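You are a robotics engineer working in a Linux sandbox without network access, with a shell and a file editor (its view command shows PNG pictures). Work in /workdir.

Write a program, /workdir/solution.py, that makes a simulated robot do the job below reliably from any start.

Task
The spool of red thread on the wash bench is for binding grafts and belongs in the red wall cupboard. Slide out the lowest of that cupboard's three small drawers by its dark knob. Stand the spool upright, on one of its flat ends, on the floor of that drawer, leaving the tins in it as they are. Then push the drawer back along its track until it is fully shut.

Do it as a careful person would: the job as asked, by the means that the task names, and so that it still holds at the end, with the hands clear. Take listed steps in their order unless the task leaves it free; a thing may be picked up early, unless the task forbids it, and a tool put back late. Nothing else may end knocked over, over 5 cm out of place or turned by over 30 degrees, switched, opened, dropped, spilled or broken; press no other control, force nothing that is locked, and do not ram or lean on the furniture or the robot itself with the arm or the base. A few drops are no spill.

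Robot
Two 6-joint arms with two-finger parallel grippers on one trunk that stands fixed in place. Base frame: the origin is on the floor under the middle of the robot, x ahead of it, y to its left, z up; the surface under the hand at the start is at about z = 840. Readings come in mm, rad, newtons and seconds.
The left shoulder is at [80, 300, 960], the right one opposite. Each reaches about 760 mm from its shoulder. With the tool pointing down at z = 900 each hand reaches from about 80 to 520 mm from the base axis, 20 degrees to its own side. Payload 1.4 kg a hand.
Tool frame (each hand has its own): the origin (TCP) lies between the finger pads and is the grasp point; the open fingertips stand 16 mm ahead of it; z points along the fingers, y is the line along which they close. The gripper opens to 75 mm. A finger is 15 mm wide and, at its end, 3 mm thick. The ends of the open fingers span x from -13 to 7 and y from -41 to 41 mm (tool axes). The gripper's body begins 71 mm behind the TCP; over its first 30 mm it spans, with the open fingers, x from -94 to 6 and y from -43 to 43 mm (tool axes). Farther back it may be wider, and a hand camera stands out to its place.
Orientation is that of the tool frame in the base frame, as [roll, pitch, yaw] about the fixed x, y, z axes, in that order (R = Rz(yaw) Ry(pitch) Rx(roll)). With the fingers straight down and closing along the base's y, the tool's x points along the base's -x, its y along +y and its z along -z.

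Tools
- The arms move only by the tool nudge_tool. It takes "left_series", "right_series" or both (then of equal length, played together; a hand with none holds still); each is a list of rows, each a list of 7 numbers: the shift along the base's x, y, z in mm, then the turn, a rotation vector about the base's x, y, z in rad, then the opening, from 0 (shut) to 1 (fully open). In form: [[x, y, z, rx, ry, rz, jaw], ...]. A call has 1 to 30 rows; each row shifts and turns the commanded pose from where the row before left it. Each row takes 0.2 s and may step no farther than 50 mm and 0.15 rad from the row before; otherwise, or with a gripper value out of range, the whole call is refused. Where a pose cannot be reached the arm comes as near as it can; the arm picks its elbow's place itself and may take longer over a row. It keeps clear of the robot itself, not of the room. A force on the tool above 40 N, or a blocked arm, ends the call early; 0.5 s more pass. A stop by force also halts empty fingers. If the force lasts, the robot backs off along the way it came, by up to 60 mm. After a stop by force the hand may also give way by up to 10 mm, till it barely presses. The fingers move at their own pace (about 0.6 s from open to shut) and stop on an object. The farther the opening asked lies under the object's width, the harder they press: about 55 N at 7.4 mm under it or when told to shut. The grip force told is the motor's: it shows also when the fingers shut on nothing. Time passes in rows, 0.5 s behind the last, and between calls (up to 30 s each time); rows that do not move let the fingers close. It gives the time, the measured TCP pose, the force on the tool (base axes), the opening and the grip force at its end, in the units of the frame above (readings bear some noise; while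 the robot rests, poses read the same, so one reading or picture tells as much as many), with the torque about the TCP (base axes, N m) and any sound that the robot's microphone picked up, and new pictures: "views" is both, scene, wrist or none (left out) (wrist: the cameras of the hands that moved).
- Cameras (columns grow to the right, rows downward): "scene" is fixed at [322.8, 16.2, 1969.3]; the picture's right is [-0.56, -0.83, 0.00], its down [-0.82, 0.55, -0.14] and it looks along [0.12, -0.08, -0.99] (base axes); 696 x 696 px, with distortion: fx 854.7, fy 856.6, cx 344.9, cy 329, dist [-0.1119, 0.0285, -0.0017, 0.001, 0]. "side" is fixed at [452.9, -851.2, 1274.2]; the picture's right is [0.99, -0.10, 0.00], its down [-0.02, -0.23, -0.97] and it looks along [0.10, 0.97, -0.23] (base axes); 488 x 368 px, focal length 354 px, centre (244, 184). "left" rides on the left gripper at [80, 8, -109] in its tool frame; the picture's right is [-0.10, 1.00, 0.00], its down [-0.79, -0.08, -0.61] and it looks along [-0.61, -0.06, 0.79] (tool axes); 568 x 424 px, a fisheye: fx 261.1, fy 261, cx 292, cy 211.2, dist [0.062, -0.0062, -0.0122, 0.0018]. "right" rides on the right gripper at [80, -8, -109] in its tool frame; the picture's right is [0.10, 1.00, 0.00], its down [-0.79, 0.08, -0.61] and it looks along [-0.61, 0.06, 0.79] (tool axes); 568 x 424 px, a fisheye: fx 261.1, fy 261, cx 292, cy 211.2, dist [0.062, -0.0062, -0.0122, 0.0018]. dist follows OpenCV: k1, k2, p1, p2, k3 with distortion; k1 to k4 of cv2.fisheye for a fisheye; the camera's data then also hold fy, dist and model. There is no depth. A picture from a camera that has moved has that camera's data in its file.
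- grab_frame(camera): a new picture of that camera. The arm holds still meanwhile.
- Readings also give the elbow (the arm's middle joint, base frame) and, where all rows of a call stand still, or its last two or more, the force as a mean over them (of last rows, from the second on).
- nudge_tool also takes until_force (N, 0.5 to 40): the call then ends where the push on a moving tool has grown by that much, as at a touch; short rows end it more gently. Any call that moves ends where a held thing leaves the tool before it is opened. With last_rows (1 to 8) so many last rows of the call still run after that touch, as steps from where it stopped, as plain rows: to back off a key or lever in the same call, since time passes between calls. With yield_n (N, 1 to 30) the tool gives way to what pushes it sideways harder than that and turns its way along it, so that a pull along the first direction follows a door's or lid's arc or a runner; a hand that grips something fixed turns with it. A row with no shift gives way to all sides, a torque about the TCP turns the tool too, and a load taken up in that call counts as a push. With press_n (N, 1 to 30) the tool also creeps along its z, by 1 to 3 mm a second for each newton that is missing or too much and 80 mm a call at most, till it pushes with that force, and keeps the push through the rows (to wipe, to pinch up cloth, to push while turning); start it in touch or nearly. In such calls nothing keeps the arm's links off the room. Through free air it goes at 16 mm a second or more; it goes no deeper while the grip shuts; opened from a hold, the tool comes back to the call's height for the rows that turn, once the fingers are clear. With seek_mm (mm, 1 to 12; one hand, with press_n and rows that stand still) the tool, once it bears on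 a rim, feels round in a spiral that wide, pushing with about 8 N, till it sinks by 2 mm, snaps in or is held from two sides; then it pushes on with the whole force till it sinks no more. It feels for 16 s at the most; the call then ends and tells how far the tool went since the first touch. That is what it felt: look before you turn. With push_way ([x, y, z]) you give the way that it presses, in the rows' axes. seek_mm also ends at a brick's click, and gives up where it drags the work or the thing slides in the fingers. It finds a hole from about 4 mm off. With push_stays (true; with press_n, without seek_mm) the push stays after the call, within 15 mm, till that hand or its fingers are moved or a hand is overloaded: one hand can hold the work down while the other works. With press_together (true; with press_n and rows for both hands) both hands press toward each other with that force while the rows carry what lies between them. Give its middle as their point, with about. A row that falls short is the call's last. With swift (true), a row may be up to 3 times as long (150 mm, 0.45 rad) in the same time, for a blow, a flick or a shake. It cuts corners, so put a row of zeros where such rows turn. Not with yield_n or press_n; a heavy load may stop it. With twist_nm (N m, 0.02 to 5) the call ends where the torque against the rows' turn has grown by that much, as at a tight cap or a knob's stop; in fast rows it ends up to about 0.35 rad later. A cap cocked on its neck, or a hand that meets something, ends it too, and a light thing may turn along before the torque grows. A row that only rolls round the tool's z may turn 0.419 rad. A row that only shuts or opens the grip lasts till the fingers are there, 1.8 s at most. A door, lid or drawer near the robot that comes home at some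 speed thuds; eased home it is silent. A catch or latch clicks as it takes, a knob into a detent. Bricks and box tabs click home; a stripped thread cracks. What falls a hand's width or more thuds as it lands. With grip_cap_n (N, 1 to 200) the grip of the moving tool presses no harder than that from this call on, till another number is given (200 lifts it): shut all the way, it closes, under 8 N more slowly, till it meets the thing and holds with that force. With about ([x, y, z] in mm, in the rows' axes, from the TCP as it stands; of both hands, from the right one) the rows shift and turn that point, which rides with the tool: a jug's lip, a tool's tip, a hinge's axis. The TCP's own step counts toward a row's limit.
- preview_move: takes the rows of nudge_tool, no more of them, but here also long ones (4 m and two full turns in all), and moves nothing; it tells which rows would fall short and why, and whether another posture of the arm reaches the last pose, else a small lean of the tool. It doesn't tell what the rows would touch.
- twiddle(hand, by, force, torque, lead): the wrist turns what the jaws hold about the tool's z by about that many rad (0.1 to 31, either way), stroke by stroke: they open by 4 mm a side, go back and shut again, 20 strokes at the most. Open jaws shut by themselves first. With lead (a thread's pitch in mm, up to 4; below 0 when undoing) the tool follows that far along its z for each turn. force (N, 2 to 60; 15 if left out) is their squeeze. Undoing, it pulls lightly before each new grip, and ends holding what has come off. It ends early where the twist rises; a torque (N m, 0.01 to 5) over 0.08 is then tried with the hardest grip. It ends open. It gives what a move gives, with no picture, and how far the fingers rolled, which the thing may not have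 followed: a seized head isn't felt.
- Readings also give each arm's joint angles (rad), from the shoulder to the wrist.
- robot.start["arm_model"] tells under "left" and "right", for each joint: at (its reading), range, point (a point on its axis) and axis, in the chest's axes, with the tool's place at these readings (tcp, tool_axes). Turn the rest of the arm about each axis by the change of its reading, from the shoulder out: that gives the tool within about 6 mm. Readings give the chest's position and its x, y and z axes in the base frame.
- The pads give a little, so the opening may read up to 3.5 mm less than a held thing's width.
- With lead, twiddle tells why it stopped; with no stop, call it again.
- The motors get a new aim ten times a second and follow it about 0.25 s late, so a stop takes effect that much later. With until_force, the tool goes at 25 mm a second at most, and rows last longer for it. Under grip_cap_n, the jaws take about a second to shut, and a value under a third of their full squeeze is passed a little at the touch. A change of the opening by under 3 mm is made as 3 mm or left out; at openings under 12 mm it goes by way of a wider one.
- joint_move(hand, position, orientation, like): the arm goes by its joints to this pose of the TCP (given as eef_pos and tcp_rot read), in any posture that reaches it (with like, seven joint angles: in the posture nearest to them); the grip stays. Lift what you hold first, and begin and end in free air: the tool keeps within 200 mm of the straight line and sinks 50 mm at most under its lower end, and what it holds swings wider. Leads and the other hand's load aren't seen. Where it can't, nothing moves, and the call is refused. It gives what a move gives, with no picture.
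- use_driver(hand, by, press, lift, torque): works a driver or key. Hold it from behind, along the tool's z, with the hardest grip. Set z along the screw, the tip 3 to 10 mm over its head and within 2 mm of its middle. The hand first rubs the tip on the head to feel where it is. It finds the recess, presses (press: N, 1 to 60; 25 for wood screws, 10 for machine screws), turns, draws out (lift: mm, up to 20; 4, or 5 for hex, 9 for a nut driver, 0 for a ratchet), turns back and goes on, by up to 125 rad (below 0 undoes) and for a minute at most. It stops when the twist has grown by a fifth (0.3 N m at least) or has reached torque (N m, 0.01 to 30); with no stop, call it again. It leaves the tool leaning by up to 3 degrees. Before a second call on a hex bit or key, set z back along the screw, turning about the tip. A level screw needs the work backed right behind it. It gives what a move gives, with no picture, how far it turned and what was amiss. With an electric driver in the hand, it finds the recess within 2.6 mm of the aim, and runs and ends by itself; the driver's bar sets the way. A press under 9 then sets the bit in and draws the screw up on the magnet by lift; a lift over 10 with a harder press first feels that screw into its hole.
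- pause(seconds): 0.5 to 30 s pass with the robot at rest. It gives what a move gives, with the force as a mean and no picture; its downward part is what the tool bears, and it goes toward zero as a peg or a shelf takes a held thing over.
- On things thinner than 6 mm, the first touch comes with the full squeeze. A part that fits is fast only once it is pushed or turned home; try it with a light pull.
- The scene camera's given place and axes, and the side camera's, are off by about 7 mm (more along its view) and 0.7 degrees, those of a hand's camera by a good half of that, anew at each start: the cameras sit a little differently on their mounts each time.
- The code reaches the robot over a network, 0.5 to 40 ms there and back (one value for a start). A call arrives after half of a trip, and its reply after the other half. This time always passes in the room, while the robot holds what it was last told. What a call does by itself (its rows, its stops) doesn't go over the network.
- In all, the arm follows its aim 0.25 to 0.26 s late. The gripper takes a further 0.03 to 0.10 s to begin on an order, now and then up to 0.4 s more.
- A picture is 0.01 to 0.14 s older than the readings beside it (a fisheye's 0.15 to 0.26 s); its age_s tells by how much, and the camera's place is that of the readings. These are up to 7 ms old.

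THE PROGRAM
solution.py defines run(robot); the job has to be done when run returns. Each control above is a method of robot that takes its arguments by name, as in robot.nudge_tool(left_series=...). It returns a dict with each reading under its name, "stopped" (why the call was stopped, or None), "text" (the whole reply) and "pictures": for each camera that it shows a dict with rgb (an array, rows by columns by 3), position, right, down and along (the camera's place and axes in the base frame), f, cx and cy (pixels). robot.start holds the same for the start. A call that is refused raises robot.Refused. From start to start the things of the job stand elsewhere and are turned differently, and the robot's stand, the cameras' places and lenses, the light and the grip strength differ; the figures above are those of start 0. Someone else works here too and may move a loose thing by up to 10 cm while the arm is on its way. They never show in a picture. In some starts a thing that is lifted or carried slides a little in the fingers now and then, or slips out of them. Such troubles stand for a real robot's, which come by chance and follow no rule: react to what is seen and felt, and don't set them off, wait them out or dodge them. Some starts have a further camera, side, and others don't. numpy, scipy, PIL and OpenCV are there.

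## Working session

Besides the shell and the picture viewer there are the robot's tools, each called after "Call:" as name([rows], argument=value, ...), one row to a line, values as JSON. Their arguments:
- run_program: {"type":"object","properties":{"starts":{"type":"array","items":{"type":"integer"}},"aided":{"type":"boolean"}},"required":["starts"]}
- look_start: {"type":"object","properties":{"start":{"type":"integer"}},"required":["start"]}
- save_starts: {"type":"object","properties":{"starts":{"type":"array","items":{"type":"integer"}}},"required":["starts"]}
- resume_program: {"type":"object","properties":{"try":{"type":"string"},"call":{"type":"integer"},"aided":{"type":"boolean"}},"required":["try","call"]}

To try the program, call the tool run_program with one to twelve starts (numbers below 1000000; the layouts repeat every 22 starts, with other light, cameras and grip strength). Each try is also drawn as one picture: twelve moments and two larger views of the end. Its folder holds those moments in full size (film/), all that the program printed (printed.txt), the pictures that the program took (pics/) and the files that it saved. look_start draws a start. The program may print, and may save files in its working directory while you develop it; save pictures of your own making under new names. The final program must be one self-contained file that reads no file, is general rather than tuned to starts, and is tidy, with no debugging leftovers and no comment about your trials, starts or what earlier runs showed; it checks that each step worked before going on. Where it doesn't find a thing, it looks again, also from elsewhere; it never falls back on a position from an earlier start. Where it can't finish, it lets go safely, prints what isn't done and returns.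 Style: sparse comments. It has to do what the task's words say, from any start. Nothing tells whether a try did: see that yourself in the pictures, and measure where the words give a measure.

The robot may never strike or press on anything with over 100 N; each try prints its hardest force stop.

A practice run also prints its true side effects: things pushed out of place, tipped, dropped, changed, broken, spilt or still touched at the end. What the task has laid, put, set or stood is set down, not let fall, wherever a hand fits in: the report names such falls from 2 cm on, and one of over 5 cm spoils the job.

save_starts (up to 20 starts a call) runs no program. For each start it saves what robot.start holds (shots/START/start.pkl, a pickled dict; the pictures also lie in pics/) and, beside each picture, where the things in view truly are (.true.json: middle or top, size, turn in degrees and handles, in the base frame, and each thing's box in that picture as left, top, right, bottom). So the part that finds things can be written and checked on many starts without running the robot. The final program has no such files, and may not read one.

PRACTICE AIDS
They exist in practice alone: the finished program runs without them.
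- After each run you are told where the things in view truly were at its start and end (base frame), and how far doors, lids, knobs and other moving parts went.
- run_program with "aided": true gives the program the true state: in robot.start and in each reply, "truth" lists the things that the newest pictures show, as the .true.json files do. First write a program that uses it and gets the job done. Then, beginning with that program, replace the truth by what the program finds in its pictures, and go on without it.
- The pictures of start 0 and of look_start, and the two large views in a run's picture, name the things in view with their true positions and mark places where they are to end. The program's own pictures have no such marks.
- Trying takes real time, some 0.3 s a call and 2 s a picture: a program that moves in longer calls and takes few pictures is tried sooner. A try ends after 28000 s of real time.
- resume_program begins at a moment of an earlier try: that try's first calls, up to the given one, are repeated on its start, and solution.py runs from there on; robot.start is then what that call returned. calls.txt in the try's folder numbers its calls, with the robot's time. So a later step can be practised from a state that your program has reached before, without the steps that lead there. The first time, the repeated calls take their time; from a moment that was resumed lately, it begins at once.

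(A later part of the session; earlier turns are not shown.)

```bash
cd /workdir && cat src/40_job.py
```

```text
class Job:
    def __init__(self, robot):
        self.robot = robot
        self.left, self.right = Arm(robot, "left"), Arm(robot, "right")
        self.bench = self.right.p[2] - START_HEIGHT
        self.cupboard = Cupboard([620, 0, self.bench + KNOB_HEIGHT])
        self.left_rest = np.array([390, 200, self.bench + 250]), aim(-0.4, 1.3)
        self.right_rest = np.array([400, -330, self.bench + 190]), aim(0, 38 * DEG)
        self.lane = self.leaves = self.held = None
        self.trail, self.carried = [], False

    @property
    def edge(self):
        return self.cupboard.origin[1] + BENCH_LEFT

    def over_bench(self, height):
        """Rows and columns of points over the part of the bench that the right hand reaches."""
        xs, ys = self.cupboard.origin[0] + np.arange(BENCH_FRONT, BENCH_BACK, 4), self.edge - np.arange(0, 360, 4)
        return grid(xs, ys, (self.bench + height,)).reshape(len(xs), -1, 3)

    def overhead(self, spread=24):
        """A scene picture placed by the cupboard, and the shift of the camera that this took."""
        for _ in range(2):
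            view = View(self.robot.grab_frame(camera="scene")["pictures"]["scene"])
            steps = np.arange(-spread, spread + 1, 3)
            sigma = [spread, spread, 12, 0.008, 0.008, 0.008, 0.01 + 0.02 * self.cupboard.out]
            x, found = self.cupboard.best_fit(view, grid(steps, steps, (-15, 0, 15)), [np.zeros(3)], sigma)
            if found[0, 0] > 25:
                view.move(x[:3], x[3:6])
                return view, x[:3]
        return None, np.zeros(3)

    def register(self, arm, view, spread=4.0, lean=1.2 * DEG, play=0.01):
        """Corrects an arm and the drawer's travel by a picture of the cupboard; tells whether it was seen."""
        steps = np.linspace(-4, 4, 2 * int(spread ** 0.5 * 3) + 1) * spread
        shifts = grid((-spread, 0, spread), steps, steps)
        turns = [k * lean * view.R[:, 2] for k in (-1, 0, 1)]
        x, found = self.cupboard.best_fit(view, shifts, turns, [spread] * 3 + [lean] * 3 + [play])
        hit, seen = found.sum(0)
        if found[0, 0] < 15 or hit < 0.55 * seen:
            return False
        arm.correct(x[:3], x[3:6])
        self.cupboard.out += x[6]
        return True

    def find_cupboard(self):
        left, cupboard = self.left, self.cupboard
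        left.travel((left.p + [-20, 0, 90], left.R), self.left_rest)
        self.right.travel((self.right.p + 90 * UP, self.right.R), self.right_rest)
        cupboard.origin[:2] -= self.overhead(120)[1][:2]
        for aside, spread in ((0, 15), (50, 30), (-40, 40)):
            left.travel((cupboard.origin + [-170, aside, 0], LEVEL))
            if self.register(left, left.look(), spread, 4 * DEG):
                shared = left.bias * [0.5, 0.5, 0]
                cupboard.origin, left.bias = cupboard.origin - shared, left.bias - shared
                return
        raise Failed("the red cupboard was not found")

    def face_knob(self, play):
        """Brings the left hand before the knob and measures from there."""
        for back, aside in ((55, 0), (75, 25), (90, -15)):
            self.left.settle(self.cupboard.knob + [-back, aside, 0], LEVEL, tolerance=5, pace=25)
            if self.register(self.left, self.left.look(), 7, 2 * DEG, play):
                return
        raise Failed("the lowest knob was not seen")

    def take_knob(self, play):
        left = self.left
        for _ in range(3):
            left.jaw = KNOB_GAP / FULL_GAP
            self.face_knob(play)
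            left.settle(self.cupboard.knob - 22 * AHEAD, LEVEL)
            self.register(left, left.look())
            left.settle(self.cupboard.knob + 3 * AHEAD, LEVEL, pace=8)
            left.grip(0)
            if 17 < left.gap < 25:
                return
            left.grip(KNOB_GAP)
        raise Failed("the knob could not be gripped")

    def slide_drawer(self, goal, play):
        """Leads the drawer by its knob to an end of its track, then lets go and measures where it is."""
        left, cupboard = self.left, self.cupboard
        self.take_knob(play)
        way = math.copysign(1, cupboard.out - goal) * AHEAD
        start, R = left.p, left.R
        left.trim = np.r_[left.command[0] - left.read_p, rotvec(left.command[1] @ left.read_R.T)]
        length, ordered, done, stalls = abs(goal - cupboard.out), 0.0, 0.0, 0
        with contextlib.suppress(Stopped):
            while stalls < 3 and ordered < length + 60:
                ordered += max(length - done - 12, 3.5)
                left.move((start + ordered * way, R), pace=9 if length - done > 20 else 1.0)
                done, before = (left.p - start) @ way, done
                stalls = stalls + 1 if done - before < 1.3 and done > length - 8 else 0
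        cupboard.out = float(np.clip(cupboard.out - (left.p - start)[0], 0, TRAVEL))
        left.travel((left.p, left.R))
        left.grip(KNOB_GAP)
        self.face_knob(6)

    def open_drawer(self):
        for attempt in range(3):
            self.slide_drawer(TRAVEL, 6 if attempt else 0.01)
            if self.cupboard.out > TRAVEL - 6:
                self.free_left_hand()
                return
        raise Failed("the drawer did not come out")

    def shut_drawer(self):
        for _ in range(3):
            self.slide_drawer(0, 4)
            if self.cupboard.out < 2:
                return
        raise Failed("it did not go fully home")

    def free_left_hand(self):
        left = self.left
        if left.gap < 40:
            left.grip(KNOB_GAP)
        left.travel((np.r_[min(left.p[0], self.cupboard.knob[0] - 50), left.p[1:]], left.R), self.left_rest)

    def survey(self):
        """Finds the plant's leaves, and a strip of the drawer's floor that is clear of the green tins."""
        view, _ = self.overhead()
        if view is None:
            raise Failed("the open drawer was not seen")
        places = self.over_bench(170)
        at = view.project(places)
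        seen, red, blue = view.shows(at), sample(view.red, at), sample(view.blue, at)
        green = seen & (red < np.median(red[seen]) - 0.55) & (blue < np.median(blue[seen]) + 0.2)
        self.leaves = cKDTree(places[green, :2])

        xs, ys = np.arange(-100, -20, 3), np.arange(-140, 141, 2)
        red = sample(view.red, view.project(self.cupboard.origin + grid(xs, ys, (FLOOR + 15,)))).reshape(len(xs), -1)
        green = red < np.percentile(red, 80, axis=1, keepdims=True) - 0.3
        taken = np.r_[-WALL_IN, ys[green.mean(0) > 0.25], WALL_IN]
        widest = np.argmax(np.diff(taken))
        if taken[widest + 1] - taken[widest] < 75:
            raise Failed("there is no free place in the drawer")
        self.lane = min(taken[widest:widest + 2].mean(), taken[widest] + 60)

    def guess_spool(self, view):
        """Rough centres of what may be the spool, by its size in the picture and its height on the bench."""
        for middle, size in thread_blobs(view)[:4]:
            ray = view.rays(middle)
            by_size = math.sqrt(4 * THREAD_HALF * THREAD_RADIUS * max(math.hypot(*ray[:2]) ** 2, 0.3) / size)
            drop = view.p[2] - self.bench - SPOOL_HALF
            doubt = 14 + 0.05 * by_size
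            miss = drop + ray[2] * by_size
            gain = -ray[2] * (0.12 * by_size) ** 2 / ((0.12 * by_size * ray[2]) ** 2 + doubt ** 2)
            centre = view.p + (by_size + gain * miss + 0.5 * THREAD_RADIUS) * ray
            if by_size < 900 and abs(miss) < 3 * doubt + 0.5 * abs(drop):
                yield centre

    def spot_spool(self, view, lean=3 * DEG, known=None):
        """The spool as it stands or lies on the bench, if the picture shows it.

        Since the bench is level and its height known, this also corrects the arm and the picture.
        """
        arm = self.right

        def on_bench(centre, axis):
            return Spool(np.r_[centre[:2], self.bench + (SPOOL_HALF if axis[2] else SPOOL_RADIUS)], axis)

        def fit(spool, spread, turn, guess):
            pivot, leans = (arm.p, lean) if spool.upright else (spool.centre, np.radians([0.3, 0.3, turn]))
            return fit_spool(view, spool, pivot, spread, leans, guess)

        fits, guesses = [], list(self.guess_spool(view))
        if known is not None:
            fits = [fit(known, 2, 3, None if known.upright else np.zeros(3))]
        for axes in ([UP], [rot(k * 30 * DEG * UP)[0] for k in range(6)]):
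            for guess, axis in itertools.product(guesses, axes):
                expected = on_bench(guess, axis)
                spool, share = fit(expected, (60, 60, 10), 20, guess - expected.centre)
                if share > 0.75:
                    fits.append((spool, share))
            if known is not None or any(share > 0.85 for _, share in fits):
                break
        spool, share = max(fits, key=lambda fit: fit[1], default=(None, 0))
        if share < 0.6:
            return None
        axis = UP if spool.upright else unit(spool.axis * [1, 1, 0])
        turn = np.cross(spool.axis, axis)
        resting = on_bench(arm.p + rot(turn) @ (spool.centre - arm.p), axis)
        shift = resting.centre + rot(turn) @ (view.p - spool.centre) - view.p
        arm.correct(shift, turn)
        view.move(shift, turn)
        return resting

    def follow(self, spool, lean, limit):
        """Measures the spool again from where the hand is."""
        seen = self.spot_spool(self.right.look(), lean, spool)
        if seen is None or seen.upright != spool.upright or math.dist(seen.centre, spool.centre) > limit:
            raise Missed("the spool did not stay in its place")
        return seen

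    def clutter(self, view, spool):
        """Places on the bench that hold something pale, such as soap, or are hidden and not beside the spool."""
        places = self.over_bench(15)
        at = view.project(places)
        seen, tint = view.shows(at), sample(view.blue - view.red, at)
        taken = np.where(seen, tint > np.median(tint[seen]) + 0.4, np.linalg.norm(places - spool, axis=-1) > 60)
        return places[binary_opening(taken, iterations=2), :2]

    def bench_room(self, points, clutter):
        """How far points keep from the bench and the clutter on it."""
        height = points[:, 2] - self.bench
        off_bench = np.maximum(height, points[:, 1] - self.edge - 15)
        off_clutter = np.maximum(height - SOAP_HEIGHT, clutter.query(points[:, :2])[0] - 6)
        return min(off_bench.min(), off_clutter.min())

    def overlook(self, target):
        """A pose beside the cupboard from which the right hand sees a place on the bench and its surroundings."""
        x, y, _ = self.cupboard.origin
        p = np.array([np.clip(target[0] - 145, 340, min(x - 10, 595)), min(y - 285, target[1]), self.bench + 125])
        p[1] = max(p[1], y - 310 - max(x - 60 - p[0], 0))
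        return p, aim(math.atan2(target[1] - p[1], target[0] - p[0] + 140), 32 * DEG)

    def find_spool(self):
        """The spool, and the offsets from it of the clutter on the bench."""
        arm = self.right
        p, R = self.right_rest
        for pose in ((p, R), (p - 30 * UP, aim(0, 8 * DEG)), (p + [30, -90, 0], aim(0.4, 35 * DEG)),
                     (p + [0, -40, 0], aim(-0.6, 30 * DEG))):
            arm.travel(pose)
            for guess in list(self.guess_spool(arm.look()))[:2]:
                for _ in range(2):
                    arm.travel(self.overlook(guess))
                    view = arm.look()
                    spool = self.spot_spool(view)
                    if spool is None:
                        break
                    if math.dist(self.overlook(spool.centre)[0], self.overlook(guess)[0]) < 35:
                        return spool, self.clutter(view, spool.centre) - spool.centre[:2]
                    guess = spool.centre
        raise Failed("the spool was not found on the bench")

    def grip_options(self, spool):
        """Ways to grip the spool, the best first: cost, heading, tilt, the end that is held, and the crossing."""
        if spool.upright:
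            wanted = math.acos(-self.plan_descent()[-1][1][2, 2]) / DEG
            options = [((tilt - wanted) ** 2 / 30 + 0.12 * abs(heading) + 2 * shy, heading, tilt,
                        (SPOOL_HALF - BITE + 0.6 * shy) * UP, CROSSING + shy * UP)
                       for heading, tilt, shy in grid(range(-60, 61, 2), range(36, 76), range(0, 9, 2))]
        else:
            ends = [(end, math.atan2(-end[1], -end[0]) / DEG) for end in (spool.axis, -spool.axis)]
            options = [((tilt - 46) ** 2 / 10 + (heading - along) ** 2 / 60 + 0.05 * abs(heading), heading, tilt,
                        (SPOOL_HALF - BITE) * end, LYING_CROSSING)
                       for heading, tilt in grid(range(-90, 91, 2), range(36, 56)) for end, along in ends
                       if abs(heading - along) < 35]
        return sorted(options, key=lambda option: option[0])

    def plan_grip(self, spool, clutter, least_slack):
        """The best grip that keeps clear of everything.

        Gives the hand's axes and its offsets from the spool: at the grip, above it, and clear of the cupboard.
        """
        arm, hand, clutter = self.right, hand_points(FULL_GAP), cKDTree(spool.centre[:2] + clutter)
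        best, plan = math.inf, None
        for cost, heading, tilt, end, crossing in self.grip_options(spool):
            if cost > best:
                break
            R = aim(heading * DEG, tilt * DEG)
            p = spool.centre + end - R @ crossing
            if arm.span(p, R) > FULL_SPAN - least_slack:
                continue
            elbow, wrist, slack = arm.posture(p, R)
            points, motors = p + hand @ R.T, p + WRIST_MOTOR @ R.T
            room = self.bench_room(points, clutter)
            if room < 4 or slack < least_slack:
                continue
            lift = max(30, 30 + self.bench - points[:, 2].min())
            back = -unit(R[:, 2] * [1, 1, 0])
            above = lift * UP + np.clip(arm.span(p + lift * UP, R) - arm.span(p, R), 0, 15) * back
            clear = above + 25 * UP + 28 * back - np.clip(p[1] - self.edge + 130, 0, 30) * LEFT
            swept = np.r_[np.linspace(0 * above, above, 3), np.linspace(above, clear, 5)][:, None]
            headroom = min(self.cupboard.clearance(motors + swept).min(),
                           self.cupboard.clearance(np.linspace(elbow + 50 * UP, wrist, 8) + swept).min() - 38)
            high = np.r_[points[points[:, 2] > self.bench + 60], motors]
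            cost += 4 * max(11 - room, 0) + 3 * max(8 - slack, 0) + max(50 - headroom, 0) ** 2 / 60
            cost += 0.15 * self.leaves.query_ball_point(high[:, :2], 25, return_length=True).max()
            if headroom > 6 and cost < best:
                best, plan = cost, (R, p - spool.centre + [0 * above, above, clear])
        if plan is None:
            raise Failed("the hand cannot reach the spool where it is")
        return plan

    def check_hold(self, view):
        """Measures where the spool sits in the hand."""
        arm = self.right
        if arm.gap < 20:
            raise Missed("the spool slipped from the fingers")
        spool = self.held.moved(arm.p, arm.R)
        fits = [fit_spool(view, spool, arm.p, 5, 6 * DEG, k * spool.axis) for k in (0, -5, 5, -10)]
        seen, share = max(fits, key=lambda fit: fit[1])
        if share > 0.6:
            spool, self.held = seen, seen.moved(-arm.p @ arm.R, arm.R.T)
        view.cover(spool.rims())

    def back_out(self):
        """Takes the right hand out through the poses by which it came."""
        while self.trail:
            p, R, rigid = self.trail[-1]
            self.right.settle(p, R, 8 if rigid else 30, 8 if rigid else 22, rigid)
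            self.trail.pop()

    def close_in(self, spool, clutter):
        """Brings the open fingers round the spool, and gives it as last seen."""
        arm = self.right
        R, (grip, above, clear) = self.plan_grip(spool, clutter, -15)
        arm.travel((spool.centre + clear, R))
        for attempt in range(5):
            spool = self.follow(spool, (1 if attempt else 3) * DEG, 25)
            over = spool.centre + above
            if attempt == 0 or arm.posture(spool.centre + grip, R)[2] < 1:
                R, (grip, above, clear) = self.plan_grip(spool, clutter, 1)
            elif math.dist(over, arm.p) < 4 and abs(arm.span(over, R) - arm.span(arm.p, arm.R)) < 3:
                break
            self.trail = [(spool.centre + clear, R, False)]
            arm.settle(spool.centre + above, R, 3)
        self.trail.append((spool.centre + above, R, True))
        for offset in (0.35 * above + 0.65 * grip, grip, grip):
            if math.dist(spool.centre + offset, arm.p) > 2.5:
                arm.settle(spool.centre + offset, R, rigid=True)
                if spool.upright and (arm.p + arm.R @ arm.mount)[2] > self.bench + 10:
                    spool = self.follow(spool, 0.3 * DEG, 12)
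        flange = spool.centre + (SPOOL_HALF - 4) * UP
        if math.dist(spool.centre + grip, arm.p) > 9 or (flange - arm.p) @ arm.R[:, 2] > 13:
            raise Missed("the fingers did not get round the spool")
        return spool

    def pick_spool(self):
        arm = self.right
        arm.jaw = 1.0
        spool = self.close_in(*self.find_spool())
        arm.grip(0)
        if not 24 < arm.gap < 35:
            arm.grip(FULL_GAP)
            raise Missed("the fingers did not close on the spool")
        centre, axis = spool.moved(-arm.p @ arm.R, arm.R.T)
        self.held = Spool(centre * [1, 0, 1], unit(axis * [1, 0, 1]))
        self.back_out()
        self.check_hold(arm.look())

    def set_down(self):
        """Stands the spool on a free part of the bench near the robot, where the arm sags least."""
        arm = self.right
        arm.bias, arm.twist = np.zeros(3), np.eye(3)
        arm.travel(self.right_rest)
        view = arm.look()
        self.check_hold(view)
        clutter = cKDTree(self.clutter(view, arm.p))
        places = grid(range(470, 521, 10), self.edge - np.arange(70, 261, 10))
        off_middle = np.linalg.norm(places - places.mean(0), axis=1)
        place = places[np.argmax(np.minimum(clutter.query(places)[0], 110) - 0.05 * off_middle)]
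        options = []
        for heading, tilt in grid((0, -115), range(-50, 66)) * DEG:
            R = aim(heading, tilt)
            spool = self.held.moved(0, R)
            p = np.r_[place - spool.centre[:2], self.bench - spool.rims()[:, 2].min()]
            slack = min(arm.posture(p + height * UP, R)[2] for height in (0, 70))
            if slack > 10 and self.bench_room(p + hand_points(FULL_GAP) @ R.T, clutter) > 10:
                options.append((abs(spool.axis[2]), p, R))
        if not options:
            raise Failed("there is no place to set the spool down")
        _, p, R = max(options, key=lambda option: option[0])
        arm.travel((p + 90 * UP, R))
        self.trail = [(p + 70 * UP, R, False), (p + 25 * UP, R, True)]
        for above, _, _ in self.trail:
            arm.settle(above, R, 4, 20)
        arm.lower(p, R, doubt=8)
        arm.grip(FULL_GAP)
        self.held = None
        self.back_out()

    def plan_descent(self, slacks=(8, 16, 30, 50)):
        """Poses that lower the spool to the drawer's floor with the elbow kept still.

        The camera hangs below the hand, so the drawer's front has to pass between it and the gripper's body.
        """
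        arm, cupboard, heights = self.right, self.cupboard, np.arange(90, -1, -10)
        plans = []
        for tilt in np.arange(54, 79, 0.5) * DEG:
            axes = np.array([aim(0, tilt + 0.15 * DEG * height) for height in heights])
            up = axes[-1][2]
            spool = self.held or Spool(CROSSING - (SPOOL_HALF - BITE) * up, up)
            lean = math.acos(min(abs(spool.axis @ up), 1)) / DEG
            points = np.r_[hand_points(RELEASE_GAP), spool.rims()] @ axes.swapaxes(1, 2)
            for slack in slacks:
                path = cupboard.origin + grid((-35,), (self.lane,), FLOOR - (spool.rims() @ up).min() + heights)
                for _ in range(3):
                    path[:, 0] -= (arm.span(path, axes) - FULL_SPAN + slack) / 0.8
                if lean < 22 and -80 < path[-1, 0] - cupboard.origin[0] < 0:
                    room = cupboard.clearance(path[:, None] + points).min()
                    plans.append((min(room, 12) - lean ** 2 / 100, room, list(zip(path, axes))))
        _, room, poses = max(plans, key=lambda plan: plan[0], default=(0, -1, None))
        if room < 0:
            raise Missed("the spool is not held so that it fits into the drawer")
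        return poses

    def place_spool(self):
        """Carries the spool into the drawer and lets go once it stands on the floor."""
        arm, origin, R = self.right, self.cupboard.origin, aim(0, 86 * DEG)
        beside, over = origin + [-150, -285, 150], origin + [-130, self.lane, 150]
        self.plan_descent()
        arm.travel((np.r_[beside[:2], max(self.bench + 170, arm.p[2])], R), (beside, R))
        self.trail, self.carried = [(beside, R, False), (over, R, False)], True
        for stage, (spread, lean) in enumerate(((12, 3 * DEG), (4, 1.2 * DEG), (2.5, 0.7 * DEG))):
            pose = self.plan_descent()[0] if stage == 2 else (over + stage * np.array([35, 0, -15]), R)
            arm.settle(*pose, tolerance=6 - stage, pace=20)
            view = arm.look()
            self.check_hold(view)
            if not self.register(arm, view, spread, lean, 3 - stage) and stage == 1:
                raise Failed("the open drawer was not seen")
        poses = self.plan_descent([FULL_SPAN - arm.span(arm.p, arm.R)])
        for before, pose in zip(poses, poses[1:-1]):
            self.trail.append((*before, True))
            arm.step(*pose, pace=6, rigid=True)
        self.trail.append((*poses[-2], True))
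        arm.lower(*poses[-1])
        arm.grip(RELEASE_GAP)
        self.held = None

    def spool_stands(self):
        """Whether the scene camera shows the spool's round, pale top in the drawer."""
        view, _ = self.overhead()
        if view is None:
            return False
        tops = self.cupboard.origin + grid(np.arange(-105, 10, 2), np.arange(-135, 136, 2), (FLOOR + 2 * SPOOL_HALF,))
        ring = np.array([rot(k * math.pi / 8 * UP)[0] for k in range(16)])
        light = np.log(view.rgb[..., 1] + 6)
        inside, outside = (sample(light, view.project(tops[:, None] + (SPOOL_RADIUS + d) * ring)) for d in (-4, 4))
        return np.sort(inside - outside, 1)[:, 2].max() > 0.25

    def free_right_hand(self):
        """Brings the right hand to its rest; a spool that is still in it goes back on the bench."""
        self.back_out()
        if self.right.gap < 20:
            self.held = None
        if self.held is not None:
            self.set_down()
        self.right.travel(self.right_rest)

    def stow_spool(self):
        """After a slip, a stop or a poor hold, it begins anew from what is seen."""
        trouble, failures = None, 0
        for _ in range(10):
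            try:
                self.free_right_hand()
                if self.carried and self.spool_stands():
                    return
                self.pick_spool()
                self.place_spool()
            except Failed as reason:
                trouble, failures = reason, failures + (not isinstance(reason, Missed))
                if failures == 2:
                    break
        raise Failed(trouble or "it was not seen there")

    def run(self):
        """Does the job, and lists what is not done."""
        undone, mishaps = [], (Failed, self.robot.Refused)
        try:
            self.find_cupboard()
            self.open_drawer()
            self.survey()
            self.stow_spool()
        except mishaps as reason:
            undone.append(f"the spool does not stand in the drawer ({reason})")
            for _ in range(2):
                with contextlib.suppress(*mishaps):
                    self.free_right_hand()
        try:
            if self.trail:
                raise Failed("the right hand is not clear of it")
            if self.cupboard.out > 2:
                self.shut_drawer()
        except mishaps as reason:
            undone.append(f"the drawer is not shut ({reason})")
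        with contextlib.suppress(*mishaps):
            self.free_left_hand()
        return undone


def run(robot):
    undone = Job(robot).run()
    print("Not done: " + "; ".join(undone) if undone else "Done: the spool stands in the drawer, and that is shut.")
```

```bash
cd /workdir && cat src/30_arm.py && cat src/10_base.py && cat src/90_dev.py && cat build.sh
```

```text
def hand_parts(gap):
    """The two fingers and the gripper's body as point sets in tool axes."""
    profile = ((16, 3, -8), (5, 5, -16), (-10, 7, -27), (-20, 11, -33), (-30, 15.5, -40), (-40, 20, -55),
               (-50, 23, -90), (-62, 24, -94))
    finger = np.array([[x, gap / 2 + y, z] for z, thick, back in profile for x in (7, back) for y in (0, thick)])
    return finger, finger * [1, -1, 1], grid((6, -20, -94), np.linspace(-43, 43, 5), (-62, -70, -78, -86))


def hand_points(gap):
    """Points on the right hand, its wrist and its camera, in tool axes."""
    wrist = [[-44 + 29 * math.cos(a), 29 * math.sin(a), z]
             for a in (-1.5, -0.7, 0, 0.7, 1.5) for z in range(-190, -80, 20)]
    stalk = grid(range(-15, 80, 8), (-12, 4), (-127, -118))
    camera = [89, -9, -121] + 12.5 * grid((-1, 0, 1), (-1, 1), (-1, 0, 1)) @ rot(-0.66 * LEFT).T
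    return np.concatenate([*hand_parts(gap), wrist, stalk, camera])


WRIST_MOTOR = grid((-140, -112, -84), (-28, 0, 28), (-195, -166, -137))


class Arm:
    """One arm. Its poses are the true ones as far as known: the readings with bias and twist applied."""

    def __init__(self, robot, side):
        self.robot, self.side = robot, side
        self.base = np.array([60.0, 300.0 if side == "left" else -300.0, robot.start["chest position"][2]])
        self.bias, self.twist = np.zeros(3), np.eye(3)
        self.read(robot.start)
        self.command, self.trim = (self.read_p, self.read_R), np.zeros(6)
        self.jaw = min(self.gap / FULL_GAP, 1.0)
        view = View(robot.start["pictures"][side])
        self.given_mount = (view.p - self.read_p) @ self.read_R
        self.mounts = []
        self.calibrate(view)

    def read(self, reply):
        self.read_p = np.array(reply[self.side + "_eef_pos"], float)
        self.read_R = Rotation.from_euler("xyz", reply[self.side + "_tcp_rot"]).as_matrix()
        self.gap = reply[self.side + "_finger_gap"]

    @property
    def p(self):
        return self.read_p + self.bias

    @property
    def R(self):
        return self.twist @ self.read_R

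    @property
    def mount(self):
        return self.given_mount + (np.median(self.mounts, 0) if self.mounts else 0)

    def calibrate(self, view):
        if self.gap > 50:
            steps = (-12, -6, 0, 6, 12)
            guesses = self.mounts[-3:] if len(self.mounts) > 1 else grid(steps, steps[1:-1], steps)
            shift, share = fit_fingers(view, self.read_p, self.read_R, self.gap, guesses)
            if share > 0.7:
                self.mounts.append(shift)

    def look(self):
        view = View(self.robot.grab_frame(camera=self.side)["pictures"][self.side])
        self.calibrate(view)
        view.p, view.R = self.p + self.R @ self.mount, self.twist @ view.R
        for part in hand_parts(self.gap):
            view.cover(self.p + part @ self.R.T)
        return view

    def correct(self, shift, turn):
        """Takes over a change of the camera's place."""
        eye = self.p + self.R @ self.mount + shift
        self.twist = rot(turn) @ self.twist
        self.bias = eye - self.R @ self.mount - self.read_p

    def wrist(self, p, R):
        """For tool poses as read: the line from the shoulder to the wrist, and the way of the next link."""
        centre = p - R @ [44, 0, 166.5] - self.base
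        outward = unit(centre * [1, 1, 0])
        normal = np.cross(UP, outward)
        link = unit(R[..., 2] - np.sum(R[..., 2] * normal, -1, keepdims=True) * normal)
        return centre - 74 * link - 20 * outward, link

    def span(self, p, R):
        return np.linalg.norm(self.wrist(p - self.bias, self.twist.T @ R)[0], axis=-1)

    def posture(self, p, R):
        """Elbow and wrist for a tool pose, and the room left to the joints' limits in mm."""
        R = self.twist.T @ R
        wrist, link = self.wrist(p - self.bias, R)
        outward = unit(wrist * [1, 1, 0])
        normal = np.cross(UP, outward)
        span, slope = np.linalg.norm(wrist), math.atan2(wrist @ outward, wrist[2])
        upper = slope - math.acos(np.clip((span ** 2 + 264 ** 2 - 252.3 ** 2) / (2 * 264 * span), -1, 1))
        elbow = 264 * (math.sin(upper) * outward + math.cos(upper) * UP)
        forearm = wrist - elbow
        bend = math.atan2(np.cross(forearm, link) @ normal, forearm @ link) - 0.24
        roll = math.acos(np.clip(R[:, 0] @ np.cross(normal, link), -1, 1))
        slack = min(1.536 - abs(bend), 1.53 - abs(math.asin(R[:, 2] @ normal)), 2.06 - roll)
        shoulder = self.base + 20 * outward + self.bias
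        return shoulder + elbow, shoulder + wrist, min(FULL_SPAN - span, span - 200, 100 * slack)

    def send(self, rows):
        """Plays rows. Where they are stopped or fall short, the robot drops the rest of the command."""
        short = False
        for first in range(0, len(rows), 30):
            series = [[*map(float, row), float(self.jaw)] for row in rows[first:first + 30]]
            reply = self.robot.nudge_tool(**{self.side + "_series": series})
            self.read(reply)
            short = short or "out of reach" in reply["text"]
            if short or reply["stopped"]:
                self.command, self.trim = (self.read_p, self.read_R), np.zeros(6)
            if reply["stopped"]:
                raise Stopped(reply["stopped"])

    def move(self, *poses, pace=30.0, rigid=False):
        """Goes smoothly through poses, at most pace mm a row.

        A rigid move keeps the elbow still: near full stretch, friction makes the hand jerk when it bends.
        """
        points, turns = [self.command[0]], [self.command[1]]
        for p, R in poses:
            p, R = p - self.bias + self.trim[:3], rot(self.trim[3:]) @ self.twist.T @ R
            if rigid:
                line = self.wrist(p, R)[0]
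                p = p - line + unit(line) * np.linalg.norm(self.wrist(*self.command)[0])
            points.append(p)
            turns.append(R)
        turns = Rotation.from_matrix(turns)
        lengths = np.maximum(np.linalg.norm(np.diff(points, axis=0), axis=1),
                             300 * (turns[1:] * turns[:-1].inv()).magnitude())
        marks = np.r_[0, np.cumsum(lengths + 1e-3)]
        t = np.linspace(0, 1, math.ceil(1.5 * marks[-1] / pace) + 1)
        along = np.minimum(marks[-1] * t * t * (3 - 2 * t), marks[-1])
        path, axes = interp1d(marks, points, axis=0)(along), Slerp(marks, turns)(along)
        rows = np.c_[np.diff(path, axis=0), (axes[1:] * axes[:-1].inv()).as_rotvec()]
        self.command = points[-1], turns[-1].as_matrix()
        self.send([*rows, np.zeros(6)])

    def travel(self, *poses):
        self.trim = np.zeros(6)
        self.move(*poses)

    def step(self, p, R, pace, rigid=False, tolerance=0.0):
        """Moves, then leads the command by what the soft joints leave over; tells whether that is in tolerance."""
        self.move((p, R), pace=pace, rigid=rigid)
        miss = np.r_[p - self.p, rotvec(R @ self.R.T)]
        if rigid:
            outward = unit(self.wrist(*self.command)[0])
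            miss[:3] -= (miss[:3] @ outward) * outward
        if max(np.linalg.norm(miss[:3]), 100 * np.linalg.norm(miss[3:])) < tolerance:
            return True
        limit = np.repeat([18, 4 * DEG], 3)
        self.trim = np.clip(self.trim + 0.7 * miss, -limit, limit)
        return False

    def settle(self, p, R, tolerance=2.0, pace=12.0, rigid=False):
        for _ in range(7):
            if self.step(p, R, pace, rigid, tolerance):
                return

    def lower(self, p, R, doubt=5):
        """Sinks from above a pose until the hand meets something, which is expected within doubt of that pose."""
        stalls = 0
        for depth in np.arange(-doubt - 1, doubt + 11, 2):
            before = self.p[2]
            self.move((p - depth * UP, R), pace=2, rigid=True)
            stalls = stalls + 1 if before - self.p[2] < 0.8 and self.p[2] < p[2] + doubt else 0
            if stalls >= 1.5 + doubt / 10 or self.p[2] < p[2] - doubt - 1:
                return

    def grip(self, gap):
        self.jaw = gap / FULL_GAP
        self.send(np.zeros((4, 6)))
"""Puts the spool of red thread into the lowest drawer of the red wall cupboard.

The left hand works the drawer, the right hand carries the spool. The arms' readings are a few millimetres
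and degrees off, so each hand corrects them by fitting models of the cupboard or the spool to its pictures.
Lengths are in mm, angles in rad.
"""
import contextlib
import itertools
import math
from typing import NamedTuple

import cv2
import numpy as np
from scipy.interpolate import interp1d
from scipy.ndimage import binary_opening, map_coordinates
from scipy.spatial import cKDTree
from scipy.spatial.transform import Rotation, Slerp

AHEAD, LEFT, UP = np.eye(3)
DEG = math.pi / 180
LEVEL = np.array([[0.0, 0.0, 1.0], [0.0, 1.0, 0.0], [-1.0, 0.0, 0.0]])

# The cupboard's frame: origin at the tip of the lowest knob when shut, x into the cupboard, z up.
TRAVEL = 158.0
PITCH = 88.5
KNOB = np.array([7.6, 11.0, 11.0])
FACE, PANEL_BACK, PANEL_HALF, PANEL_LOW, PANEL_TOP = 24.0, 36.0, 168.0, -29.0, 55.5
LABEL_HALF, LABEL_LOW, LABEL_TOP = 35.2, 23.7, 48.1
SEAM = 57.3
FLOOR, WALL_IN, WALL_OUT, WALL_TOP = -18.0, 151.0, 159.0, 42.0
KNOB_HEIGHT, BENCH_LEFT, BENCH_FRONT, BENCH_BACK = 317.0, -200.0, -288.0, 240.0

SPOOL_HALF, SPOOL_RADIUS = 22.0, 15.7
THREAD_HALF, THREAD_RADIUS = 17.85, 13.75
SOAP_HEIGHT = 18.0

FULL_GAP, KNOB_GAP, RELEASE_GAP = 75.0, 56.0, 48.0
FULL_SPAN = 516.3  # shoulder to wrist, with the elbow straight
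START_HEIGHT = 44.5  # of the hands over the bench
# In a good grip the spool's axis crosses the fingers' lower edge at CROSSING (tool axes), BITE under its top.
CROSSING, LYING_CROSSING, BITE = np.array([7.0, 0.0, 4.0]), np.array([1.0, 0.0, 8.0]), 13.0


class Failed(Exception):
    """A step could not be done."""


class Missed(Failed):
    """A step went wrong in a way that is worth a new try."""


class Stopped(Missed):
    """The robot ended a move early."""


def unit(v):
    v = np.asarray(v, float)
    return v / (np.linalg.norm(v, axis=-1, keepdims=True) + 1e-12)


def rot(vector):
    return Rotation.from_rotvec(vector).as_matrix()


def rotvec(matrix):
    return Rotation.from_matrix(matrix).as_rotvec()


def aim(heading, tilt, roll=0.0):
    """Tool axes with the fingers tilted from straight down toward a heading."""
    return rot(heading * UP) @ rot(-tilt * LEFT) @ np.diag([-1.0, 1.0, -1.0]) @ rot(roll * UP)


def grid(*ranges):
    return np.array(list(itertools.product(*ranges)), float)


def box_distance(points, low, high):
    d = np.maximum(np.asarray(low) - points, points - np.asarray(high))
    return np.linalg.norm(np.maximum(d, 0), axis=-1) + np.minimum(d.max(-1), 0)


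# ---- development harness
import pickle as _pk, time as _time
np.set_printoptions(precision=1, suppress=True, linewidth=200)
_LOG, _FITS, _T = [], [], [0.0]
_OUT = open("dev.txt", "w") if __name__ != "solution_check" else None
def _say(*a):
    print("%.0f" % _T[0], *a, file=_OUT, flush=True)
class _Proxy:
    def __init__(s, r): s.r = r; s.start = r.start; s.Refused = r.Refused; _LOG.append(("start", {}, r.start))
    def __getattr__(s, name):
        def f(**k):
            o = getattr(s.r, name)(**k); _LOG.append((name, k, o)); _T[0] = o.get("time_s", _T[0])
            if name == "nudge_tool":
                side = "left" if "left_series" in k else "right"
                extra = o["text"].split("\n")
                known = ("time_s", "left_", "right_", "chest", "truth", "left joints", "right joints")
                extra = [l for l in extra if not l.startswith(known)]
                _say("  #%d" % (len(_LOG) - 1), side[0], len(k[side + "_series"]), "p", o[side + "_eef_pos"], "F", o[side + "_contact_force"], "gap", o[side + "_finger_gap"], o["stopped"] or "", [e[:200] for e in extra if e.strip() not in ("done","")])
            else:
                sp = [(t["centre"], t.get("tilt")) for t in o.get("truth", []) if t["name"] == "thread spool"]
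                dr = [t["now"] for t in o.get("truth", []) if t["name"] == "grafting drawer" and "now" in t]
                _say("  #%d" % (len(_LOG) - 1), name, k, sp, dr)
            return o
        return f
def _fmt(v):
    if isinstance(v, np.ndarray):
        if v.shape == (3, 3) and np.abs(v).max() < 1.01: return "R(h%.0f t%.0f r%.0f)" % (math.degrees(math.atan2(v[1, 2], v[0, 2])), math.degrees(math.acos(-v[2, 2])), math.degrees(math.atan2(v[2, 1], -v[2, 0])))
        return str(v).replace("\n", "") if v.size < 10 else str(v.shape)
    if isinstance(v, (tuple, list)): return "(" + ", ".join(_fmt(u) for u in v) + ")"
    if isinstance(v, float): return "%.2f" % v
    return str(v) if isinstance(v, (bool, int, str, type(None), np.bool_)) else ""
def _wrap(owner, name, after=None):
    f = getattr(owner, name) if not isinstance(owner, dict) else owner[name]
    def g(*a, **k):
        r = f(*a, **k); _say(name, "->", _fmt(r) if name != "plan_descent" else "", after(a, r) if after else ""); return r
    if isinstance(owner, dict): owner[name] = g
    else: setattr(owner, name, g)
def _arm(a): return "%s bias %s twist %s mount %s" % (a.side, a.bias, np.degrees(rotvec(a.twist)), a.mount - a.given_mount)
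_fo = fit_outline
def fit_outline(view, outline, sigma, reaches, guess=None):
    r = _fo(view, outline, sigma, reaches, guess)
    if len(sigma) > 3: _FITS.append((len(_LOG) - 1, len(sigma), r[1], [(view.pixels(g[1]), view.shows(view.pixels(g[1])) * g[4]) for g in outline(r[0])]))
    return r
_wrap(Cupboard, "best_fit", lambda a, r: "turn %s" % np.degrees(r[0][3:6]))
_wrap(Job, "register", lambda a, r: _arm(a[1]) + " out %.1f origin %s" % (a[0].cupboard.out, a[0].cupboard.origin))
_wrap(Job, "spot_spool", lambda a, r: _arm(a[0].right))
_wrap(globals(), "fit_spool", lambda a, r: "axis %s" % np.degrees(r[0][1]))
_wrap(Job, "check_hold", lambda a, r: "%s axis tilt %.1f roll %.1f" % (a[0].held[0], math.degrees(math.atan2(-a[0].held[1][0], -a[0].held[1][2])), math.degrees(a[0].held[1][1])) if a[0].held else "")
_wrap(Job, "plan_grip")
_wrap(Job, "spool_stands")
_wrap(Job, "close_in")
_wrap(Job, "set_down")
_fi = Failed.__init__
Failed.__init__ = lambda s, *a: (_say("RAISED", type(s).__name__, *a), _fi(s, *a))[1]
_wrap(Job, "survey", lambda a, r: a[0].lane)
_wrap(Job, "plan_descent", lambda a, r: "t%.1f " % math.degrees(math.acos(-r[-1][1][2, 2])) + " ".join("%s r%.0f s%.0f" % ((p - a[0].cupboard.origin).round(), a[0].cupboard.clearance(p + hand_points(48) @ R.T).min(), a[0].right.posture(p, R)[2]) for p, R in r[::3]))
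_wrap(Arm, "step", lambda a, r: "miss %s %s" % (a[0].p - a[1], np.degrees(rotvec(a[0].R @ a[2].T))))
_wrap(Arm, "lower", lambda a, r: "miss %s %s" % (a[0].p - a[1], np.degrees(rotvec(a[0].R @ a[2].T))))
_run = run
def run(robot):
    try:
        _run(_Proxy(robot))
    except Exception:
        import traceback; _say(traceback.format_exc()); print("CRASH", traceback.format_exc()[-300:])
    finally:
        _pk.dump((_LOG, _FITS), open("log.pkl", "wb"))
#!/bin/bash
cd /workdir
cat src/10_base.py src/20_vision.py src/30_arm.py src/40_job.py > solution.py
cp solution.py geo.py
[ "$1" = dev ] && cat src/90_dev.py $2 >> solution.py
cd tmp && python3 -c "import sys; sys.path.insert(0,'..'); import solution"
```

```bash
cd /workdir && ls; ls -d */029* tries/029* runs/029* 2>/dev/null | head -20; d=$(ls -d */029_start5012 2>/dev/null | head -1); echo $d; ls $d; tail -n 22 $d/calls.txt | cut -c1-420
```

```text
build.sh
devlib.py
ev.py
geo.py
lint.py
old
pics
runs
sheet.py
shots
show.py
solution.py
src
start0
summ.py
t_13.py
t_20.py
t_arc.py
t_arm.py
t_clut.py
t_col.py
t_cup.py
t_cup2.py
t_dr.py
t_far.py
t_fing.py
t_fing2.py
t_fing3.py
t_lag.py
t_lie.py
t_lie2.py
t_occ.py
t_place.py
t_plan.py
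t_plant.py
t_rect.py
t_scene.py
t_set.py
t_slide.py
t_sp.py
t_spot.py
t_z.py
tmp
runs/029_start5011
runs/029_start5011
runs/029_start5012
runs/029_start5012
runs/029_start5013
runs/029_start5013
runs/029_start5014
runs/029_start5014
runs/029_start5015
runs/029_start5015
runs/029_start5016
runs/029_start5016
runs/029_start5017
runs/029_start5017
runs/029_start5018
runs/029_start5018
runs/029_start5019
runs/029_start5019
runs/029_start5020
runs/029_start5020
runs/029_start5012
calls.txt
film
film.png
pics
printed.txt
solution.py
88 126.5 s grab_frame
89 130.4 s nudge_tool
90 130.4 s grab_frame
91 132.1 s nudge_tool
92 133.0 s nudge_tool
93 133.0 s grab_frame
94 135.1 s nudge_tool
95 136.0 s nudge_tool
96 137.7 s nudge_tool
97 143.4 s nudge_tool
98 145.9 s nudge_tool
99 147.8 s nudge_tool
100 149.7 s nudge_tool
101 151.7 s nudge_tool
102 153.6 s nudge_tool
103 155.5 s nudge_tool
104 156.6 s nudge_tool
105 158.1 s nudge_tool
106 159.6 s nudge_tool
107 160.5 s nudge_tool
108 160.5 s grab_frame
109 164.8 s nudge_tool
```

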